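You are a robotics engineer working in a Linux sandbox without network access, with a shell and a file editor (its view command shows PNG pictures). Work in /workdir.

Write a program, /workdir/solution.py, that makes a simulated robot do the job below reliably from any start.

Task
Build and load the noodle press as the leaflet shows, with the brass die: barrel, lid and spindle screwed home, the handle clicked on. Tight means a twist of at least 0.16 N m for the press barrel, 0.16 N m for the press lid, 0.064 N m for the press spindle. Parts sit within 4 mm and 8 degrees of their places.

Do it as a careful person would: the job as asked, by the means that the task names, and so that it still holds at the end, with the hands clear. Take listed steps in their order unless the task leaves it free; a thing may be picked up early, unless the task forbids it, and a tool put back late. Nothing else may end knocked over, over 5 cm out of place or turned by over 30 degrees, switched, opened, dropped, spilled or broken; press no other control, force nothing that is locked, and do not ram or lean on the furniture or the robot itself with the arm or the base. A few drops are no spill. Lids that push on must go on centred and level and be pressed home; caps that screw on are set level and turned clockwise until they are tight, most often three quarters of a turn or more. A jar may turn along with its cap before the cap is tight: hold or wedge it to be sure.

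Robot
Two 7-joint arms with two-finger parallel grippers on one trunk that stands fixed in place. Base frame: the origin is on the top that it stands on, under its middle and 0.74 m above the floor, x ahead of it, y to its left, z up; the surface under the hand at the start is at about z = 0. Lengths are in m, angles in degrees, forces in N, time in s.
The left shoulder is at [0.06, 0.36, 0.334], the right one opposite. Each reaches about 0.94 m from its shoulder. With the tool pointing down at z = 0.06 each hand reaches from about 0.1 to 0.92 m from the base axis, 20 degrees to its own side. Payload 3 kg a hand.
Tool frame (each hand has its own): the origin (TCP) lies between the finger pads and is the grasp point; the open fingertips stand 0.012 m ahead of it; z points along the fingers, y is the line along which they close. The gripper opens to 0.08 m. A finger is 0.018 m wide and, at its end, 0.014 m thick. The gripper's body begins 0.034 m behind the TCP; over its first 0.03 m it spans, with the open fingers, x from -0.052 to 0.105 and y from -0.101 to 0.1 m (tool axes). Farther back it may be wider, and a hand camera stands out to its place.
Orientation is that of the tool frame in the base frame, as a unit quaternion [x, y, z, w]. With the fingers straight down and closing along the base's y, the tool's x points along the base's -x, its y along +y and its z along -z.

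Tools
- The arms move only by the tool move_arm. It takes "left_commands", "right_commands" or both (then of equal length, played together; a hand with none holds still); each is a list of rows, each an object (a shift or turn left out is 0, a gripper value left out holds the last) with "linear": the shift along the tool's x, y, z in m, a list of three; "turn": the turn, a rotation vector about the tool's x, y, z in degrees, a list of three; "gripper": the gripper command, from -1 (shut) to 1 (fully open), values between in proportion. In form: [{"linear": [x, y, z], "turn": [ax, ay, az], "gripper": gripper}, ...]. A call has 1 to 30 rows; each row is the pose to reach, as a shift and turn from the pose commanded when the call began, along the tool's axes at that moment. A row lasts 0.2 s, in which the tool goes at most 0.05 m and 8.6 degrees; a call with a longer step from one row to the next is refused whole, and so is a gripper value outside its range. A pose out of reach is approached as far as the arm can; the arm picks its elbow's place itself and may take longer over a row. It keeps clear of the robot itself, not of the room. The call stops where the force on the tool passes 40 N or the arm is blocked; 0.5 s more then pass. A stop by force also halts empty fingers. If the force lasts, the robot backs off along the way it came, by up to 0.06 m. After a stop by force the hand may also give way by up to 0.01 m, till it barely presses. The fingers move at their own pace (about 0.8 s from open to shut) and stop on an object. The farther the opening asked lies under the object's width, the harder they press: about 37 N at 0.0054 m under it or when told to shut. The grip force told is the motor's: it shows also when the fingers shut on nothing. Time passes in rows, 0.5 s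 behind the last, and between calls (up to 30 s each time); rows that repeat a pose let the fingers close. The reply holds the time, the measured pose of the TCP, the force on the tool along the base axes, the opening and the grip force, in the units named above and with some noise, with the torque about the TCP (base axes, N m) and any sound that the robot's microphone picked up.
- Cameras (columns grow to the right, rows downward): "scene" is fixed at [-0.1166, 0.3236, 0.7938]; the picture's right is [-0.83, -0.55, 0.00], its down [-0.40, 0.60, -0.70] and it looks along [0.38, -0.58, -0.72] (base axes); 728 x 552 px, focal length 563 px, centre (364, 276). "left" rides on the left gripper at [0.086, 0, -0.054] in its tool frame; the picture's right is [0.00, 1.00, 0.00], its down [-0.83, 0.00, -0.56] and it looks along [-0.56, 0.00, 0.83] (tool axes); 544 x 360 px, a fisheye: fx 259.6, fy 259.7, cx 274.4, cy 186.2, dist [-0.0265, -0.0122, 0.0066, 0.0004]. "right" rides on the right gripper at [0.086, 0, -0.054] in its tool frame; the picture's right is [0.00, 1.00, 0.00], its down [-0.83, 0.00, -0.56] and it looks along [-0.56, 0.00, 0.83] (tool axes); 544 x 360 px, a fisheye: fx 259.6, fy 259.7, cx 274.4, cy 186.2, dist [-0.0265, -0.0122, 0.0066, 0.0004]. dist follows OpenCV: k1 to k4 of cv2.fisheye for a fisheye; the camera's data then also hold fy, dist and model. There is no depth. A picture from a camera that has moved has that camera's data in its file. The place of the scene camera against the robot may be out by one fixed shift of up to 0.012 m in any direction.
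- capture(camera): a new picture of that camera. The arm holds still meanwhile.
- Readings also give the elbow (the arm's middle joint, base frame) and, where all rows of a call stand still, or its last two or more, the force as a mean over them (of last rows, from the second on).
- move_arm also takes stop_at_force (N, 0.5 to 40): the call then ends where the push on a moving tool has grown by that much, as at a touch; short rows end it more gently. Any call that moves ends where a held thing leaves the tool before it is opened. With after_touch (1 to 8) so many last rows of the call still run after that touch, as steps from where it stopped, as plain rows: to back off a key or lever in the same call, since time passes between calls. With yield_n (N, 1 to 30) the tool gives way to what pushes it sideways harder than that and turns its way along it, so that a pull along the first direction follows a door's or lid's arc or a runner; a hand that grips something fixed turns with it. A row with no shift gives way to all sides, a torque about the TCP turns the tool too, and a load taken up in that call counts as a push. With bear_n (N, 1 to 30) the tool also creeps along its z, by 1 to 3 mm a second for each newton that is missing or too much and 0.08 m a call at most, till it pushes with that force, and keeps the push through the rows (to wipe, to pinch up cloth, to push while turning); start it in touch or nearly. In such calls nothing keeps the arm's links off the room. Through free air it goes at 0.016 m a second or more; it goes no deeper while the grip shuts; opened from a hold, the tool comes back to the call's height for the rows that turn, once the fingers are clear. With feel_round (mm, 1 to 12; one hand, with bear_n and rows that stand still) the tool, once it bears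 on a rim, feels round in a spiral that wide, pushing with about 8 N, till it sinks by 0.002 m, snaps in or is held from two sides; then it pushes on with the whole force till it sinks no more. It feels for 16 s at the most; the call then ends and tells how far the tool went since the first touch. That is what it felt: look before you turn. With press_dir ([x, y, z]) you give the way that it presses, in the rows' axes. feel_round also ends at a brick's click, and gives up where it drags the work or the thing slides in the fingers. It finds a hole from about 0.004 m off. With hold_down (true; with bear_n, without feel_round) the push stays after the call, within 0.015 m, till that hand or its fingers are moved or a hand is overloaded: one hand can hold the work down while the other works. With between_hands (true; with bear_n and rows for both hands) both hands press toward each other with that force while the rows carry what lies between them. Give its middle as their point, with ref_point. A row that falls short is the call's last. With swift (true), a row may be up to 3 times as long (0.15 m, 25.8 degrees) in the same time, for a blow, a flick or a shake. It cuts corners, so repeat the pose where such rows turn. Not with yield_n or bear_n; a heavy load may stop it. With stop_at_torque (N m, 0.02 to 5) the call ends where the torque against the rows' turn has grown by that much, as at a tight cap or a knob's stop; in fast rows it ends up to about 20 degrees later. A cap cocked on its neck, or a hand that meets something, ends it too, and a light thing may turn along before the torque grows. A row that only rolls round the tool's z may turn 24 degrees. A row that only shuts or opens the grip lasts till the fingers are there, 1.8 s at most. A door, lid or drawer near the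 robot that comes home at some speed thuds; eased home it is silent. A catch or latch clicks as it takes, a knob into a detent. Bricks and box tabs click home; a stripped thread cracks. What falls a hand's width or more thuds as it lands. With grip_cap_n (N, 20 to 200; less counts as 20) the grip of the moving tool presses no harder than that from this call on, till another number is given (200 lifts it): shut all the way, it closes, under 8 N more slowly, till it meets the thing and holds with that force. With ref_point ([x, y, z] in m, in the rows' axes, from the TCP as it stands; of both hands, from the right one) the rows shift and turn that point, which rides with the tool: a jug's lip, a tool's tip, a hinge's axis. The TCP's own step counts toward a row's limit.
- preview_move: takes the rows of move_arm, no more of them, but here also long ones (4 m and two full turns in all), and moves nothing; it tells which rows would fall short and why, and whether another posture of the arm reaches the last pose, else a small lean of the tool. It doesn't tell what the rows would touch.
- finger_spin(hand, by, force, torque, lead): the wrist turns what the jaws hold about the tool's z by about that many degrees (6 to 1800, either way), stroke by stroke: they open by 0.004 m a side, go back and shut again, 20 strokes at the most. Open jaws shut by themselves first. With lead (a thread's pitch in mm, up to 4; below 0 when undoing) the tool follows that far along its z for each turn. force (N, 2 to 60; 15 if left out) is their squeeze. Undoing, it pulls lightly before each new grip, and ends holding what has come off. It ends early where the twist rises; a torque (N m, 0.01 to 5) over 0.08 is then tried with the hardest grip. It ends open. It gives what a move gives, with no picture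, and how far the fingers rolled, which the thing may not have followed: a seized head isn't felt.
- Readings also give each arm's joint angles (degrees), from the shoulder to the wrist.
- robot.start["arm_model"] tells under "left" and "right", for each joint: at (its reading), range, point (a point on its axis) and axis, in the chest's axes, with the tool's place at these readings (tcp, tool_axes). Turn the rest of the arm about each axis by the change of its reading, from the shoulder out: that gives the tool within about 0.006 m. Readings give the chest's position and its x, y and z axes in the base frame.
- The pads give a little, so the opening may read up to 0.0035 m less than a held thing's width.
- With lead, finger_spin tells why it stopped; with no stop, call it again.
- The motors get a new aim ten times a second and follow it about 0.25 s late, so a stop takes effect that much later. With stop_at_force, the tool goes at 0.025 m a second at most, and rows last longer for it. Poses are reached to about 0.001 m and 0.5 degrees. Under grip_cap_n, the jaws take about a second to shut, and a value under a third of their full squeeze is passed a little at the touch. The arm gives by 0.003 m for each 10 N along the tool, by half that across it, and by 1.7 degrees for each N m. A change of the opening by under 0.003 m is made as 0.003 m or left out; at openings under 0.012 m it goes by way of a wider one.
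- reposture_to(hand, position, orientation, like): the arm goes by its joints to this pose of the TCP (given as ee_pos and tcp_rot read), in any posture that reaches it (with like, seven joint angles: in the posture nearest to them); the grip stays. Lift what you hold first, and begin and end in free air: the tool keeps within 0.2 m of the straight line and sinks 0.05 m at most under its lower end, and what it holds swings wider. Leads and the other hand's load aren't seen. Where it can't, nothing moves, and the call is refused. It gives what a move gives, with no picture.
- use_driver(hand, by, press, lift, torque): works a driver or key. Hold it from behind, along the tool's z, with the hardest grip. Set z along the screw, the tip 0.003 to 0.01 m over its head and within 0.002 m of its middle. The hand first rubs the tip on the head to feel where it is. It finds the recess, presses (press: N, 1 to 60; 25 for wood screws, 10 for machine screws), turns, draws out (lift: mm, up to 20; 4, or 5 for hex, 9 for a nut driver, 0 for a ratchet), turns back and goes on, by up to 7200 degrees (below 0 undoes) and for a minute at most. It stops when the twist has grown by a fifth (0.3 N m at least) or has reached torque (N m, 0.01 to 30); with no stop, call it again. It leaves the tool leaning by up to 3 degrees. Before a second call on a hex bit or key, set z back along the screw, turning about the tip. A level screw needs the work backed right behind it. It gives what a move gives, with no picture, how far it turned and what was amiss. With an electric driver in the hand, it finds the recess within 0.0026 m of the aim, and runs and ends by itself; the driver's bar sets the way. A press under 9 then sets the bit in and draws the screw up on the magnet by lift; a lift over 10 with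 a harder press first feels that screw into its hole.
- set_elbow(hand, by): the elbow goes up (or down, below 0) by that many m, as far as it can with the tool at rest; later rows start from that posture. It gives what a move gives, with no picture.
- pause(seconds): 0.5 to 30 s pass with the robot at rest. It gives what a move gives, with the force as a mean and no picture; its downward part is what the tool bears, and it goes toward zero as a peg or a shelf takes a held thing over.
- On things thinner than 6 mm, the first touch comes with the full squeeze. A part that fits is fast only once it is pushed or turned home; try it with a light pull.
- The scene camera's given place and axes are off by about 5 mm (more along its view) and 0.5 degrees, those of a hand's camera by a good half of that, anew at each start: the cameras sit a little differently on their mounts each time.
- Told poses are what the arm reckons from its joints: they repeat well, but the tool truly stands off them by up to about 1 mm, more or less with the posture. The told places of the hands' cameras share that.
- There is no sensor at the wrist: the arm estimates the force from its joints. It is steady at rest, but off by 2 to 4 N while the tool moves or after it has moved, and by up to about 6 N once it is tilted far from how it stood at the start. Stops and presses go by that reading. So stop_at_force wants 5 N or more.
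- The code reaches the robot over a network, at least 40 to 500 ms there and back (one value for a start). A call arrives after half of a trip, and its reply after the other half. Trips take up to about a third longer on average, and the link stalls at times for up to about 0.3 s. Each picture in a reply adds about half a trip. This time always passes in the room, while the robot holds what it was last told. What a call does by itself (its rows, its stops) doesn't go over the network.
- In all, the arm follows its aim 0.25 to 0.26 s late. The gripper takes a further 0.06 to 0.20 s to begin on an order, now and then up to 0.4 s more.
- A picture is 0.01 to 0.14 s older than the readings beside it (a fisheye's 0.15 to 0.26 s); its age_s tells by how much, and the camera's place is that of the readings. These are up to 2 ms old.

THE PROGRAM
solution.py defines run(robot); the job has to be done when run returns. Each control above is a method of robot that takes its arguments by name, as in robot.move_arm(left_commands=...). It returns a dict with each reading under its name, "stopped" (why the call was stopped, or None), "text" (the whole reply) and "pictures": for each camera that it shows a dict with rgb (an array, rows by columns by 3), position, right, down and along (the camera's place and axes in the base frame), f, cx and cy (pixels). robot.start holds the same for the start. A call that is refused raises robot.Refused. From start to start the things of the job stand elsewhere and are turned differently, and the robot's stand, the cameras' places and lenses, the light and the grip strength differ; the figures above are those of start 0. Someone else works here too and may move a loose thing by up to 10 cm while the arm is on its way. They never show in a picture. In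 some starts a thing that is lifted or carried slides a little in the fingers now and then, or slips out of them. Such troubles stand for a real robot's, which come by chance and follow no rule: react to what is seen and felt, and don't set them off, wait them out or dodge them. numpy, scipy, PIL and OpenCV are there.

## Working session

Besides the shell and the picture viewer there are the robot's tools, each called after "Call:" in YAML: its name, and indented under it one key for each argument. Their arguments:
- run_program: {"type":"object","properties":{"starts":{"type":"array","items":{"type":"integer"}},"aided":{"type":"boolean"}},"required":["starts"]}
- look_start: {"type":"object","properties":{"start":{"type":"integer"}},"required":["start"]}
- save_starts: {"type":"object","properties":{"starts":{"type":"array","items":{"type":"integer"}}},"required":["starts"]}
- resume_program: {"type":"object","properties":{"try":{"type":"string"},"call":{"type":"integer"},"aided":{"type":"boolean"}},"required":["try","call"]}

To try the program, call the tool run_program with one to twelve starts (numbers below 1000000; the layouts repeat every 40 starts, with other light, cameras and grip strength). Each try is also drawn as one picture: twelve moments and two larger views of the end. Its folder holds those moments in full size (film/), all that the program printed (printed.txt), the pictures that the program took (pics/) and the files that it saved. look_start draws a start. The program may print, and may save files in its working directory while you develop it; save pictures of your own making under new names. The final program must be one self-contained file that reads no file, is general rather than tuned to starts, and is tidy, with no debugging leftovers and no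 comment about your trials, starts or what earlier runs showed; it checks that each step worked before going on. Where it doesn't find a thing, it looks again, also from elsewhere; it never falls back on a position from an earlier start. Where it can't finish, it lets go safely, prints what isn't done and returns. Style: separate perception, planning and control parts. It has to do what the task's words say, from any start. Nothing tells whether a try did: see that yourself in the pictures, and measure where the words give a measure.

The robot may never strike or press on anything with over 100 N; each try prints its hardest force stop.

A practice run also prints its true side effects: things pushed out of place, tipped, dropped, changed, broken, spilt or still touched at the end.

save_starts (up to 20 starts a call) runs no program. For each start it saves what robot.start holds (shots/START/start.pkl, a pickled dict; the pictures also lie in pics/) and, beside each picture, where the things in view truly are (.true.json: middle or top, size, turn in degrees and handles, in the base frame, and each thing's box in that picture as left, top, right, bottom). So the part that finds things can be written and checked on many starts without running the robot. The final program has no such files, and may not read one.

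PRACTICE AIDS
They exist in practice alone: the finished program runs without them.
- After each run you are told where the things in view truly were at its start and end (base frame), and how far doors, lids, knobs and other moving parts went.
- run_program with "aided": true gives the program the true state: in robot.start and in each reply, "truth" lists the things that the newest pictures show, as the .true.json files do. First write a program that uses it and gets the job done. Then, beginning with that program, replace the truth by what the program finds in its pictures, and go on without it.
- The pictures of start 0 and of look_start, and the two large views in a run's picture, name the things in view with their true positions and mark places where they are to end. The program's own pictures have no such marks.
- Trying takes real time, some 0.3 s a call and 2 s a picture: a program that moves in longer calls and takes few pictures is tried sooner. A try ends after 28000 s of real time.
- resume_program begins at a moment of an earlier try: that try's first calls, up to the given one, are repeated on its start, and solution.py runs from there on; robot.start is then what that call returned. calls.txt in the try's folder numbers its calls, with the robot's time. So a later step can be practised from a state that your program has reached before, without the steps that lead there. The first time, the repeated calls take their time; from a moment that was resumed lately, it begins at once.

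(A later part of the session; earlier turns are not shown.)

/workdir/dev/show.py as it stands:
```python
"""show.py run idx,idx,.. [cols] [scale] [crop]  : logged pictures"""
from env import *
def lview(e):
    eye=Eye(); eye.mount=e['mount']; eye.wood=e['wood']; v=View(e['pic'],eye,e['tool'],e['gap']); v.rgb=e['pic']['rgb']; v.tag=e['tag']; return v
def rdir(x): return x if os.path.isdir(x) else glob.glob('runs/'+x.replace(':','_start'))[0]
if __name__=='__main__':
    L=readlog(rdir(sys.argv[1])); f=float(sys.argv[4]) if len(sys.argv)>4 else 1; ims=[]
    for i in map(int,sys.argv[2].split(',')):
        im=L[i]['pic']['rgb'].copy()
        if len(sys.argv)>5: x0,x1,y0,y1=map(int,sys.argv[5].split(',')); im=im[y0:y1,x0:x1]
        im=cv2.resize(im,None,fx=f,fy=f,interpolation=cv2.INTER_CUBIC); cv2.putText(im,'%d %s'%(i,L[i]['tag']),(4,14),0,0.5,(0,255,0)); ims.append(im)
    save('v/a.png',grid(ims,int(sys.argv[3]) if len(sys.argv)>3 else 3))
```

```bash
cd /workdir && W=200 dev/tr.sh 075:29 413 470; cat dev/crop.py; sed -n 1,364p src/b2_find.py
```

```text
 413.4  see 49 die 0.77 True err [-1.6, -0.5, 0.0] tilt 0/0
 423.1  gripped 50 0.45/1.00 moved [-0.7, 0.0, 0.1] 0.0 deg err [-2.1, -1.1, -0.0] tilt 0/0 gap 0.0432 
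 429.2  slide 51 0.44 [-0.4, 0.0, 0.3] 0.3 deg err [-0.9, -1.9, -0.6] tilt 0/0 (before err [-0.8, -1.5, -0.3] tilt 0/0)
 436.8   feel True to 0.0797 at [259.3, -161.3, 85.4] part z 0.0667 [-0.9, -1.3, -0.4]
 456.0   feel False to 0.0900 at [259.9, -161.4, 93.3]  [-1.6, 1.3, 7.2]
 459.1  on_press 52 0.69/0.97 moved [-0.0, 0.0, -1.5] 0.0 deg err [-1.2, 0.3, 1.5] tilt 0/0 gap 0.0561 
 459.1 FIT barrel
 459.1  plan barrel right press lean 45->48 open 0.069 cost 2.9 cpu 1.1
from show import *
L=readlog(rdir(sys.argv[1])); ims=[]; name=sys.argv[2]; half=float(sys.argv[4]) if len(sys.argv)>4 else 0.06
for i in map(int,sys.argv[3].split(',')):
    v=lview(L[i]); t=[t for t in L[i]['truth'] if name in t['name']][0]
    c=v.project(np.array([t['centre']]))[0].round().astype(int); rgb=v.rgb
    h=int(half*v.focal[0]/np.linalg.norm(v.camera[:3,3]-t['centre']))
    p=cv2.copyMakeBorder(rgb,300,300,300,300,cv2.BORDER_CONSTANT)
    im=cv2.resize(p[c[1]+300-h:c[1]+300+h,c[0]+300-h:c[0]+300+h],(260,260),interpolation=cv2.INTER_CUBIC)
    im=np.clip(im*1.4,0,255).astype(np.uint8)
    cv2.putText(im,'%d tilt %s'%(i,t['tilt']),(5,15),0,.5,(0,255,0)); ims.append(im)
save('v/a.png',grid(ims,4))


def bodies(cones):
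    return [cone.surface(rings=2, around=20) for cone in cones]


def grown(mask, pixels):
    return cv2.dilate(mask, np.ones((2 * int(pixels) + 1,) * 2, np.uint8)) > 0


def share_of(batches, presumed, weight=50):
    """The mean of some batches of values, drawn toward a presumed one if they are few."""
    values = np.concatenate(batches)
    return (values.sum() + presumed * weight) / (len(values) + weight)


def likeness_of(name, pose, views, others):
    """How much of a thing's silhouette has its colour; and how far that colour ends at the
    silhouette and gives way to the bare table."""
    kind, inside, beside, beyond, wood = KINDS[name], [], [], [], []
    mirrors = name == "barrel" and abs(pose[2, 2]) > 0.9   # on end, it shows the table, darkened
    for view in views:
        shape = view.cover(bodies(cones_of(name, pose)))
        core = view.cover(bodies(cone.placed(pose) for cone in kind.plain or kind.solids))
        width = 1 + 0.004 * view.focal[0] / distance(view.camera, pose)
        edge, near, far = (grown(shape, 2 + step * width) for step in range(3))
        seen = view.free > 0
        bare = seen & (view.cover(bodies(others), spare=2) == 0)
        within = seen & ~grown(1 - core, 1)
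        dark = np.clip(-4 * view.shine[within] - 0.4, 0, 1)
        inside.append(np.maximum(likeness(view.tint[within], kind.colour), mirrors * dark))
        close, distant = (view.tint[bare & band] for band in (near & ~edge, far & ~near))
        beside.append(likeness(close, kind.colour))
        beyond.append(likeness(distant, kind.colour))
        wood.append(likeness(distant, "wood"))
    spill = max(share_of(beside, 0.2) - share_of(beyond, 0.2), 0)
    return share_of(inside, 0.0, 10), share_of(wood, 0.8) * (1 - spill)


def facing(views, point, count=4):
    """The nearest few of the views that have this point in sight."""
    return sorted((view for view in views if sample(view.free, view.project(point[None]))[0]),
                  key=lambda view: np.linalg.norm(view.camera[:3, 3] - point))[:count]


def hub_likeness(pose, view):
    """How well the handle's hub suits this pose: by its outline, and by its flat ends, which
    shine evenly but for the dark socket in the lower one."""
    pose, _ = refine("handle", pose, [view], [0.008 * X, 0.008 * Y])
    pose, merit = refine("hub", pose, [view], [0.001 * X, 0.001 * Y])
    for height, outward in ((0, -1), (23, 1)):
        sight = unit(view.camera[:3, 3] - apply(pose, height / 1000 * UP))
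        if outward * sight @ pose[:3, 2] > 0.6:
            face, middle = (sample(view.light, view.project(circle.placed(pose).surface()))
                            for circle in (ring(8.3, height), ring(2.5, height)))
            merit *= np.interp(face.std(), (0.13, 0.25), (1, 0.4))
            merit *= 1 if (np.median(face) - middle.mean() > 0.25) == (height == 0) else 0.7
    return merit


class Chart:
    """Views laid out on level planes over the table, so that they can be searched like maps."""

    CELL = 0.003

    def __init__(self, views, middle=(0.39, 0.0), half=(0.35, 0.75)):
        self.views = views
        self.corner = np.subtract(middle[:2], half)
        cells = np.indices(np.rint(2 * np.array(half) / self.CELL).astype(int) + 1)
        self.places = self.corner + self.CELL * np.moveaxis(cells, 0, -1)

    def layers(self, colour, height, hidden):
        """For each view: where it sees the colour at this height, where it sees at all, and
        how steeply it looks down."""
        points = np.dstack([self.places, np.full(self.places.shape[:2], height)])
        for view in self.views:
            pixels = view.project(points)
            seen = sample(view.free * (1 - view.cover(bodies(hidden), spare=2)), pixels)
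            yield (likeness(sample(view.tint, pixels), colour), seen,
                   unit(view.camera[:3, 3] - points)[..., 2])

    def mosaic(self, colour, height, hidden):
        """Where the colour shows at this height, going by the steepest views, and where any
        view sees at all."""
        total = weight = 0
        for like, seen, steep in self.layers(colour, height, hidden):
            total, weight = total + like * seen * steep ** 8, weight + seen * steep ** 8
        known = np.minimum(weight / 0.02, 1).astype(np.float32)
        return (total / (weight + 1e-6) * known).astype(np.float32), known

    @cached_property
    def openness(self):
        """How much of the table around each place is bare wood."""
        wood, known = (ndimage.uniform_filter(each, 41) for each in self.mosaic("wood", 0.0, ()))
        return (wood + 0.02) / (known + 0.04)

    def sections(self, name, pose, heights):
        """The signed distance from a thing's solids, on small level grids around the origin."""
        ticks = np.arange(-38, 39) * self.CELL
        points = np.stack(np.meshgrid(ticks, ticks, heights, indexing="ij"), -1)
        return np.min([cone.clearance(points) for cone in cones_of(name, pose)], axis=0)

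    def candidates(self, name, rest, hidden, count=4):
        """The likeliest poses of a thing that rests on the table at the angle `rest`."""
        kind, pose = KINDS[name], resting(name, rest)
        heights = np.arange(0.001, 0.1, 0.003)
        sections = self.sections(name, pose, heights)
        areas = np.sum(sections < 0, axis=(0, 1))
        like, known = self.mosaic(kind.colour, heights[areas > 0.93 * areas.max()][-1], hidden)

        def share(mask):
            hits, seen = (cv2.filter2D(each, -1, mask / mask.sum(), borderType=cv2.BORDER_CONSTANT)
                          for each in (like, known))
            return hits / (seen + 0.1)

        yaws = np.arange(0, (kind.period or 1) if rest % 180 == 0 else 180, 10)
        plans = [ndimage.rotate(sections.min(axis=2), yaw, reshape=False, order=1, cval=1.0)
                 for yaw in yaws]
        scores = np.array([share(plan < 0) - share(np.abs(plan - 0.009) < 0.005) for plan in plans])
        scores *= np.minimum(0.4 + 1.5 * self.openness, 1)
        best, score = np.argmax(scores, axis=0), np.max(scores, axis=0)
        peaks = np.argwhere((score == ndimage.maximum_filter(score, 13))
                            & (score > max(0.15, 0.5 * score.max())))
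        peaks = sorted(map(tuple, peaks), key=lambda cell: -score[cell])[:count]
        return [resting(name, rest, yaws[best[cell]] + flip, self.places[cell])
                for cell in peaks for flip in ((0,) if rest % 180 == 0 else (0, 180))]


class Clutter:
    """Whatever else stands on the table, as the distance from it.

    Its footprint is where no view sees wood, apart from the known things and their shadows.  It
    is taken to be no taller than it is wide, and to slope away as a propped-up leaflet does.
    """

    CELL = 0.006
    TALLEST = 0.28

    def __init__(self, chart, known):
        self.chart, self.known = chart, known
        wood = sightings = 0
        for like, seen, _ in chart.layers("wood", 0.0, [cone.padded(0.01) for cone in known]):
            wood = np.maximum(wood, ndimage.uniform_filter(like * seen, 3))
            sightings = sightings + seen
        footprint = ndimage.binary_opening((wood < 0.5) & (sightings > 0.9), np.ones((3, 3)))
        footprint = ndimage.binary_closing(footprint, np.ones((3, 3)))[::2, ::2]
        labels, _ = ndimage.label(footprint)
        widths = np.sqrt(np.bincount(labels.ravel()))[labels] * self.CELL
        depths = np.zeros(footprint.shape)
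        for row in range(1, len(depths)):
            depths[row] = (depths[row - 1] + self.CELL) * footprint[row]
        slope = 1.8 * ndimage.maximum_filter1d(depths, 9, axis=1)
        self.heights = np.minimum(np.minimum(slope, widths), self.TALLEST) * footprint
        levels = np.arange(0, self.TALLEST + 0.08, self.CELL)
        self.field = ndimage.distance_transform_edt(levels >= self.heights[..., None]) * self.CELL
        self.corner = np.append(chart.corner, 0.0)
        self.wood = ndimage.uniform_filter(wood, 9)[::2, ::2]
        self.widths = widths * footprint

    def without(self, cones):
        """The clutter that is left when something in it has been recognised."""
        return Clutter(self.chart, self.known + cones)

    def under(self, points, layer):
        cells = (points - self.corner) / self.CELL
        return ndimage.map_coordinates(layer, cells[:, :2].T, order=0)

    def bare(self, points):
        """Which of these points lie over wood that was in plain sight."""
        return self.under(points, self.wood) > 0.7

    def bulky(self, points):
        """Which of these points lie in something far bigger than any part."""
        return self.under(points, self.widths) > 0.13

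    def clearance(self, points):
        cells = np.moveaxis((points - self.corner) / self.CELL, -1, 0)
        return ndimage.map_coordinates(self.field, cells, order=1, mode="nearest") - self.CELL / 2


@dataclass
class Sighting:
    """A pose, and the shares of: the outline that lies on edges, the silhouette that has the right
    colour, and the surroundings that show only the table."""
    pose: np.ndarray
    support: float = 0.0
    fill: float = 1.0
    free: float = 1.0
    odds: float = 1.0

    @property
    def score(self):
        return self.odds * self.support * self.fill * self.free ** 2


CARRIERS = {"dough": ("saucer", 0.004), "spindle": ("block", 0.006)}


def wood_tone(views):
    """The chroma that most of the table has in these views."""
    points = box_points(np.linspace(0.15, 0.5, 30), np.linspace(-0.6, 0.5, 80), (0,))
    pixels = [view.project(points) for view in views]
    return np.median(np.vstack([sample(view.chroma, each)[sample(view.free, each) > 0.99]
                                for view, each in zip(views, pixels)]), axis=0)


class Finder:
    """Finds the things of the job in views, given what the scene already holds."""

    def __init__(self, scene):
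        self.scene = scene

    def others(self, name, near=None):
        """The solids of the other things, or only of those that stand near a place."""
        cones = self.scene.cones(other for other in self.scene.things if other != name)
        return [cone for cone in cones
                if near is None or np.linalg.norm((cone.start - near)[:2]) < 0.15]

    def settle(self, name, pose, views, reach=0.008):
        """Fit a thing that rests near `pose`, sliding and turning it where it lies."""
        middle = middle_of(name, pose)
        views = facing(views, middle)
        if not views:
            return Sighting(pose)
        swing = 9 if abs(pose[2, 2]) < 0.9 or KINDS[name].period else 0
        swing = 30 if name == "spindle" and pose[2, 2] > 0.9 else swing
        turns, pivot = [swing * UP] * (swing > 0), middle
        if propped(name, pose):
            turns.append(8 * pose[:3, 0])
            pivot = min(apply(pose, surface_of(name)), key=lambda point: point[2])
        pose, support = refine(name, pose, views, [reach * X, reach * Y], turns, pivot,
                               self.others(name, middle))
        return Sighting(pose, support, *likeness_of(name, pose, views, self.others(name)))

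    def find(self, name, chart, expected=None):
        """The best sighting of a thing anywhere on the chart, however it lies."""
        kind = KINDS[name]
        hidden = self.scene.cones(other for other in self.scene.things
                                  if other != name and kind.colour in KINDS[other].colours)
        guesses = [(pose, 1.0 if rest == kind.rests[0] else 0.85)
                   for rest in kind.rests for pose in chart.candidates(name, rest, hidden)]
        carrier, height = CARRIERS.get(name, (None, 0))
        if carrier in self.scene.things:
            seat = frame(self.scene.things[carrier][:3, 3] + height * UP)
            guesses = [(shifted(pose, height * UP * (distance(pose, seat) < 0.05)), 0.8 * odds)
                       for pose, odds in guesses] + [(seat, 1.1)]
        if expected is not None:
            guesses.append((expected, 1.1))
        sightings = [self.weigh(name, self.settle(name, pose, chart.views), odds)
                     for pose, odds in guesses]
        if name == "barrel":
            sightings += self.comb(name, sightings, chart.views)
        if name == "spindle":
            sightings += self.prop_up(name, sightings, chart.views)
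        best = max(sightings, key=lambda sighting: sighting.score, default=Sighting(np.eye(4)))
        if name == "handle" and best.score > kind.faintest:
            return self.roll(best, chart.views)
        rivals = [best, replace(self.settle(name, best.pose, chart.views, 0.004), odds=best.odds)]
        if 180 in kind.rests and abs(best.pose[2, 2]) > 0.9:
            flipped = on_table(name, best.pose[:3, :3] @ turn(X, 180), middle_of(name, best.pose))
            rivals.append(replace(self.settle(name, flipped, chart.views), odds=0.85 * best.odds))
        return max(rivals, key=lambda sighting: sighting.score)

    def comb(self, name, sightings, views):
        """Colour misleads on a shiny part: around doubtful sightings, try it at every heading."""
        places = []
        for sighting in sorted(sightings, key=lambda sighting: -sighting.score):
            place = middle_of(name, sighting.pose)
            if not 0.05 < sighting.score < 0.3:
                break
            if all(np.linalg.norm((place - other)[:2]) > 0.015 for other in places):
                places.append(place)
        poses = [resting(name, KINDS[name].rests[0], yaw, place)
                 for place in places[:3] for yaw in range(0, 360, 18)]
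        return [self.weigh(name, self.settle(name, pose, views, 0.015), 1.0) for pose in poses]

    def prop_up(self, name, sightings, views):
        """Where a long part seems to lie against something, try it with either end up on that."""
        poses = [resting(name, rest, heading(sighting.pose[:3, 0]), middle_of(name, sighting.pose))
                 for sighting in sightings if abs(sighting.pose[2, 2]) < 0.1
                 for rest in (60, 74, 106)]
        fits = [self.weigh(name, self.settle(name, pose, views, 0.015), 0.8) for pose in poses
                if clearance_from(self.others(name), apply(pose, surface_of(name))) < 0.008]
        return [fit for fit in fits if fit.score > 2 * KINDS[name].least]

    def roll(self, sighting, views):
        """The handle's grips look the same however it is rolled about them; go by its hub."""
        axes, place = sighting.pose[:3, :3], middle_of("handle", sighting.pose)
        poses = [on_table("handle", axes @ turn(X, angle), place) for angle in range(0, 360, 90)]
        pose = max(poses, key=lambda pose: (1 + 0.1 * pose[2, 2]) * sum(
            hub_likeness(pose, view) for view in facing(views, place, 2)))
        return replace(self.settle("handle", pose, views, 0.004), odds=sighting.odds)

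    def weigh(self, name, sighting, odds):
        """Lower the odds of a sighting at the table's outskirts, where something else stands, and
        where it may be a lookalike because the table is not known to have been bare there."""
        pose, clutter = sighting.pose, self.scene.clutter
        foot = foot_of(name, pose)
        spine = apply(pose, np.linspace(0.1 * UP, 0.9 * UP, 7) * KINDS[name].height)
        carrier = CARRIERS.get(name, (None,))[0] if name == "dough" or pose[2, 2] > 0.9 else None
        others = self.scene.cones(self.scene.things.keys() - {name, carrier})
        if foot[0, 0] > 0.64 or abs(foot[0, 1]) > 0.67:
            odds *= 0.4
        if (clearance_from(self.scene.fixed + others, spine) < -0.003
                or clutter and clutter.bulky(foot)):
            odds *= 0.15
        bare = clutter and clutter.clearance(foot) > 0
        if not bare and odds * sighting.score < KINDS[name].lookalike:
            odds *= 0.05
        return replace(sighting, odds=odds)

    def gripped(self, name, pose, view):
        """Fit a part that the fingers have just closed on; it still rests where it did."""
        across = unit(np.cross(view.tool[:3, 1], UP))
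        return Sighting(*refine(name, pose, [view], [0.005 * across],
                                others=self.others(name, pose[:3, 3])))

    def slide(self, name, in_hand, before, now):
        """A part's pose in the tool's frame in a later view; it may have slid and swung between
        the pads since the view `before`, which shows it at `in_hand`."""
        def moved(values):
            return frame((0.01 * values[0], 0, 0.01 * values[1]), turn(Y, 14 * values[2])) @ in_hand

        later, back = copy(before), before.tool @ np.linalg.inv(now.tool)
        later.tone, later.tint = now.tone, now.tint
        others = self.others(name, before.tool[:3, 3]) + [
            cone.placed(back) for cone in self.others(name, now.tool[:3, 3])]
        mirrors = KINDS[name].colour == "steel"
        earlier, edges = (Edges(view, name, before.tool @ in_hand, reach, others, not mirrors)
                          for view, reach in ((before, 2.5), (later, 40)))
        edges.offsets -= earlier.offsets[:, :1]
        edges.weights *= np.sqrt(earlier.weights[:, :1])
        near, far = (align([edges], lambda values: edges.shifts(before.tool @ moved(values)),
                           np.zeros(3), reluctance) for reluctance in (None, 0.15))
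        values, support = far if far[1] > 1.25 * near[1] else near
        return Sighting(moved(values), support)

    def hanging(self, name, pose, view):
        """Fit the angle at which a long part hangs from the fingers."""
        _, closing, _, tcp = view.tool[:3].T
        turns = [4 * closing, 2 * np.cross(closing, UP)]
        return Sighting(*refine(name, pose, [view], [], turns, tcp))

    def on_press(self, name, pose, views):
        """Fit a part that sits on the press: how high and how it is turned, and from several
        views also how far off centre and tilted."""
        below = self.scene.cones(other for other in self.scene.press if other != name)
        several = len(views) > 1
        shifts = [0.008 * UP] + [0.006 * X, 0.006 * Y] * several
        turns = [30 * UP] if KINDS[name].period else [8 * X, 8 * Y] * several
        pose, support = refine(name, pose, views, shifts, turns, others=below)
        return Sighting(pose, support, likeness_of(name, pose, views, below)[0])

    def leaning(self, name, view):
        """Fit the tilt of a tall part whose foot sits on the press."""
        below = self.scene.cones(other for other in self.scene.press if other != name)
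        return Sighting(*refine(name, self.scene.things[name], [view], [0.004 * UP], [8 * X, 8 * Y],
                                others=below))

    def loaded(self, view):
        """Whether the barrel's mouth shows pale dough, not the dark glow of the die."""
        mouth = ring(15, 1000 * KINDS["barrel"].height).placed(self.scene.things["barrel"])
        tint = view.tint[view.cover(bodies([mouth])) > 0]
        return np.maximum(likeness(tint, "cream"), likeness(tint, "steel")).mean() > 0.4
```

```bash
cd /workdir/dev && python3 crop.py 075:29 "brass" 38,42,46,50 0.06; cd ..; grep -n "def refine" -A48 src/b1_view.py; grep -n "^class Edges" -A75 src/b1_view.py; grep -n "^def align" -A35 src/b1_view.py
```

```text
229:def refine(name, pose, views, shifts, turns=(), pivot=None, others=()):
230-    """Fit a thing's outline to views.  Returns its pose and the share of the outline found.
231-
232-    It may move by up to each of the vectors `shifts`, and turn about `pivot` by up to each of
233-    the rotation vectors `turns`.
234-    """
235-    shifts, turns = np.reshape(shifts, (-1, 3)), np.reshape(turns, (-1, 3))
236-    pivot = pose[:3, 3] if pivot is None else pivot
237-    sweep = np.linalg.norm(shifts) + 0.001 * np.linalg.norm(turns)
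238-    support = 0.0
239-    for scale in (1.0, 0.3):
240-        def placed(values, start=pose):
241-            shift, rotation = np.split(scale * values, [len(shifts)])
242-            return frame(pivot + shift @ shifts, turn(rotation @ turns, 1)) @ frame(-pivot) @ start
243-
244-        reaches = [scale * sweep * view.focal[0] / distance(view.camera, pose) for view in views]
245-        edges = [Edges(view, name, pose, 2 + min(reach, 30), others)
246-                 for view, reach in zip(views, reaches)]
247-        values, support = align(
248-            edges, lambda values: np.concatenate([each.shifts(placed(values)) for each in edges]),
249-            np.zeros(len(shifts) + len(turns)), reluctance=0.03)
250-        pose = placed(values)
251-    return pose, support
252-
253-
254-def calibrate(stand, views):
255-    """Find the cameras' true mountings from their views of the stand.
256-
257-    Returns the stand's pose, and the share of its outline that was found.
258-    """
259-    eyes = list(dict.fromkeys(view.eye for view in views))
260-
261-    def unknowns(values):
262-        mounts = {eye: frame(0.004 * own[:3], turn(own[3:], 0.6))
263-                  for eye, own in zip(eyes, values[3:].reshape(-1, 6))}
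264-        return mounts, shifted(stand, (*0.01 * values[:2], 0)) @ frame(axes=turn(UP, 2 * values[2]))
265-
266-    def shifts_at(values):
267-        mounts, pose = unknowns(values)
268-        return np.concatenate([each.shifts(pose, mounts[each.view.eye]) for each in edges])
269-
270-    poses = [refine("stand", stand, [view], 0.008 * view.camera[:3, :3].T)[0] for view in views]
271-    edges = [Edges(view, "stand", pose, 3) for view, pose in zip(views, poses)]
272-    values = least_squares(lambda values: np.append(shifts_at(values), 2 * values),
273-                           np.zeros(3 + 6 * len(eyes)), loss="soft_l1").x
274-    values, support = align(edges, shifts_at, values)
275-    mounts, pose = unknowns(values)
276-    for eye in eyes:
277-        eye.mount = mounts[eye]
146:class Edges:
147-    """The edges that a view shows near the outline of a thing at a supposed pose."""
148-
149-    def __init__(self, view, name, pose, reach, others=(), by_colour=True):
150-        self.view, kind = view, SHAPES[name]
151-        viewpoint = apply(np.linalg.inv(pose), view.camera[:3, 3])
152-        points, tangents = outline(kind.edges or kind.solids, viewpoint)
153-        pixels = view.project(apply(pose, points))
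154-        along = unit(view.project(apply(pose, points + 1e-4 * tangents)) - pixels)
155-        seen = in_sight(points, viewpoint, (kind.edges or kind.solids) + kind.core, kind.hollow)
156-        if others:
157-            seen &= in_sight(apply(pose, points), view.camera[:3, 3], others)
158-        seen &= view.visible(apply(pose, points), pixels[:, None])[:, 0] > 0.99
159-        self.points, self.pixels, along = points[seen], pixels[seen], along[seen]
160-        self.normals = along[:, ::-1] * (1, -1)
161-        self.offsets = self.weights = np.zeros((0, 5))
162-        if seen.any():
163-            self.search(pose, along, reach, kind.colours if by_colour else ())
164-
165-    def search(self, pose, along, reach, colours):
166-        """Note the strongest steps across the outline that have one of the colours on a side."""
167-        steps = np.arange(-np.ceil(reach) - 3, np.ceil(reach) + 3.1, 0.5)
168-        lines = self.pixels[:, None] + steps[:, None] * self.normals[:, None]
169-        strips = lines + np.array([-1.5, 0, 1.5])[:, None, None, None] * along[:, None]
170-        tone = sample(self.view.tone, strips).mean(axis=0)
171-        tint = sample(self.view.tint, strips).mean(axis=0)
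172-        own = np.max([likeness(tint, each) for each in colours] or [np.ones(tint.shape[:-1])], 0)
173-        free = self.view.visible(apply(pose, self.points), lines)
174-        slope = np.linalg.norm(tone[:, 4:] - tone[:, :-4], axis=-1)
175-        before, peak, after = slope[:, 2:-4], slope[:, 3:-3], slope[:, 4:-2]
176-        weights = peak ** 2 / (peak ** 2 + 0.09 ** 2) * ((peak > before) & (peak >= after))
177-        weights *= (0.15 + 0.85 * np.maximum(own[:, 10:], own[:, :-10])) * free[:, 5:-5]
178-        bend = np.minimum(before - 2 * peak + after, -1e-9)
179-        offsets = steps[5:-5] + 0.25 * (before - after) / bend
180-        best = np.argsort(-weights, axis=1)[:, :5]
181-        self.offsets = np.take_along_axis(offsets, best, 1)
182-        self.weights = np.take_along_axis(weights, best, 1)
183-
184-    def shifts(self, pose, mount=None):
185-        """How far each outline point moves across the outline if the thing is at `pose`."""
186-        camera = None if mount is None else self.view.told @ mount
187-        return np.sum((self.view.project(apply(pose, self.points), camera) - self.pixels)
188-                      * self.normals, axis=1)
189-
190-
191-def bell(misses, width):
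192-    return np.exp(-0.5 * (misses / width) ** 2)
193-
194-
195-def align(edges, shifts_at, values, reluctance=None):
196-    """The unknowns, each about -1 to 1, that lay the outlines onto the edges.
197-
198-    With a `reluctance` to go far, all their combinations are tried first; then the nearest edges
199-    pull.  Returns the unknowns and the share of the outline that lies on an edge.
200-    """
201-    offsets = np.vstack([each.offsets for each in edges])
202-    weights = np.vstack([each.weights for each in edges])
203-    count, blur = len(values), 2.0
204-    if len(offsets) < 12:
205-        return values, 0.0
206-    slopes = 100 * np.stack([shifts_at(values + 0.01 * way) - shifts_at(values)
207-                             for way in np.eye(count)], axis=1)
208-    if reluctance:
209-        ticks = np.linspace(-1, 1, int(min(3000 ** (1 / count), 25)) | 1)
210-        trials = np.stack(np.meshgrid(*[ticks] * count), -1).reshape(-1, count)
211-        blur = max(1.0, 0.6 * (ticks[1] - ticks[0]) * np.median(np.linalg.norm(slopes, axis=1)))
212-        bins = np.arange(-40, 41) * blur / 2
213-        pull = np.max(weights[..., None] * bell(offsets[..., None] - bins, blur), axis=1)
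214-        index = np.clip(np.rint(trials @ slopes.T * 2 / blur).astype(int) + 40, 0, 80)
215-        scores = pull[np.arange(len(pull)), index].mean(axis=1)
216-        values = trials[np.argmax(scores * (1 - reluctance * np.linalg.norm(trials, axis=1)))]
217-    rows = np.arange(len(offsets))
218-    for width in np.geomspace(blur, 0.8, 7):
219-        misses = offsets - shifts_at(values)[:, None]
220-        pulls = weights * bell(misses, width)
221-        best = np.argmax(pulls, axis=1)
195:def align(edges, shifts_at, values, reluctance=None):
196-    """The unknowns, each about -1 to 1, that lay the outlines onto the edges.
197-
198-    With a `reluctance` to go far, all their combinations are tried first; then the nearest edges
199-    pull.  Returns the unknowns and the share of the outline that lies on an edge.
200-    """
201-    offsets = np.vstack([each.offsets for each in edges])
202-    weights = np.vstack([each.weights for each in edges])
203-    count, blur = len(values), 2.0
204-    if len(offsets) < 12:
205-        return values, 0.0
206-    slopes = 100 * np.stack([shifts_at(values + 0.01 * way) - shifts_at(values)
207-                             for way in np.eye(count)], axis=1)
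208-    if reluctance:
209-        ticks = np.linspace(-1, 1, int(min(3000 ** (1 / count), 25)) | 1)
210-        trials = np.stack(np.meshgrid(*[ticks] * count), -1).reshape(-1, count)
211-        blur = max(1.0, 0.6 * (ticks[1] - ticks[0]) * np.median(np.linalg.norm(slopes, axis=1)))
212-        bins = np.arange(-40, 41) * blur / 2
213-        pull = np.max(weights[..., None] * bell(offsets[..., None] - bins, blur), axis=1)
214-        index = np.clip(np.rint(trials @ slopes.T * 2 / blur).astype(int) + 40, 0, 80)
215-        scores = pull[np.arange(len(pull)), index].mean(axis=1)
216-        values = trials[np.argmax(scores * (1 - reluctance * np.linalg.norm(trials, axis=1)))]
217-    rows = np.arange(len(offsets))
218-    for width in np.geomspace(blur, 0.8, 7):
219-        misses = offsets - shifts_at(values)[:, None]
220-        pulls = weights * bell(misses, width)
221-        best = np.argmax(pulls, axis=1)
222-        weighted = slopes.T * pulls[rows, best]
223-        values = values + np.linalg.solve(weighted @ slopes + 4 * np.eye(count),
224-                                          weighted @ misses[rows, best] - 4 * values)
225-    misses = offsets - shifts_at(values)[:, None]
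226-    return values, float(np.max(weights * bell(misses, 1.2), axis=1).mean())
227-
228-
229-def refine(name, pose, views, shifts, turns=(), pivot=None, others=()):
230-    """Fit a thing's outline to views.  Returns its pose and the share of the outline found.Traceback (most recent call last):
  File "/workdir/dev/crop.py", line 2, in <module>
    L=readlog(rdir(sys.argv[1])); ims=[]; name=sys.argv[2]; half=float(sys.argv[4]) if len(sys.argv)>4 else 0.06
              ~~~~^^^^^^^^^^^^^
  File "/workdir/dev/show.py", line 5, in rdir
    def rdir(x): return x if os.path.isdir(x) else glob.glob('runs/'+x.replace(':','_start'))[0]
                                                   ~~~~~~~~~~~~~~~~~~~~~~~~~~~~~~~~~~~~~~~~~~^^^
IndexError: list index out of range
```

```bash
cd /workdir && python3 dev/crop.py 075:29 "brass" 38,42,46,50 0.06
```

```text
(no output)
```

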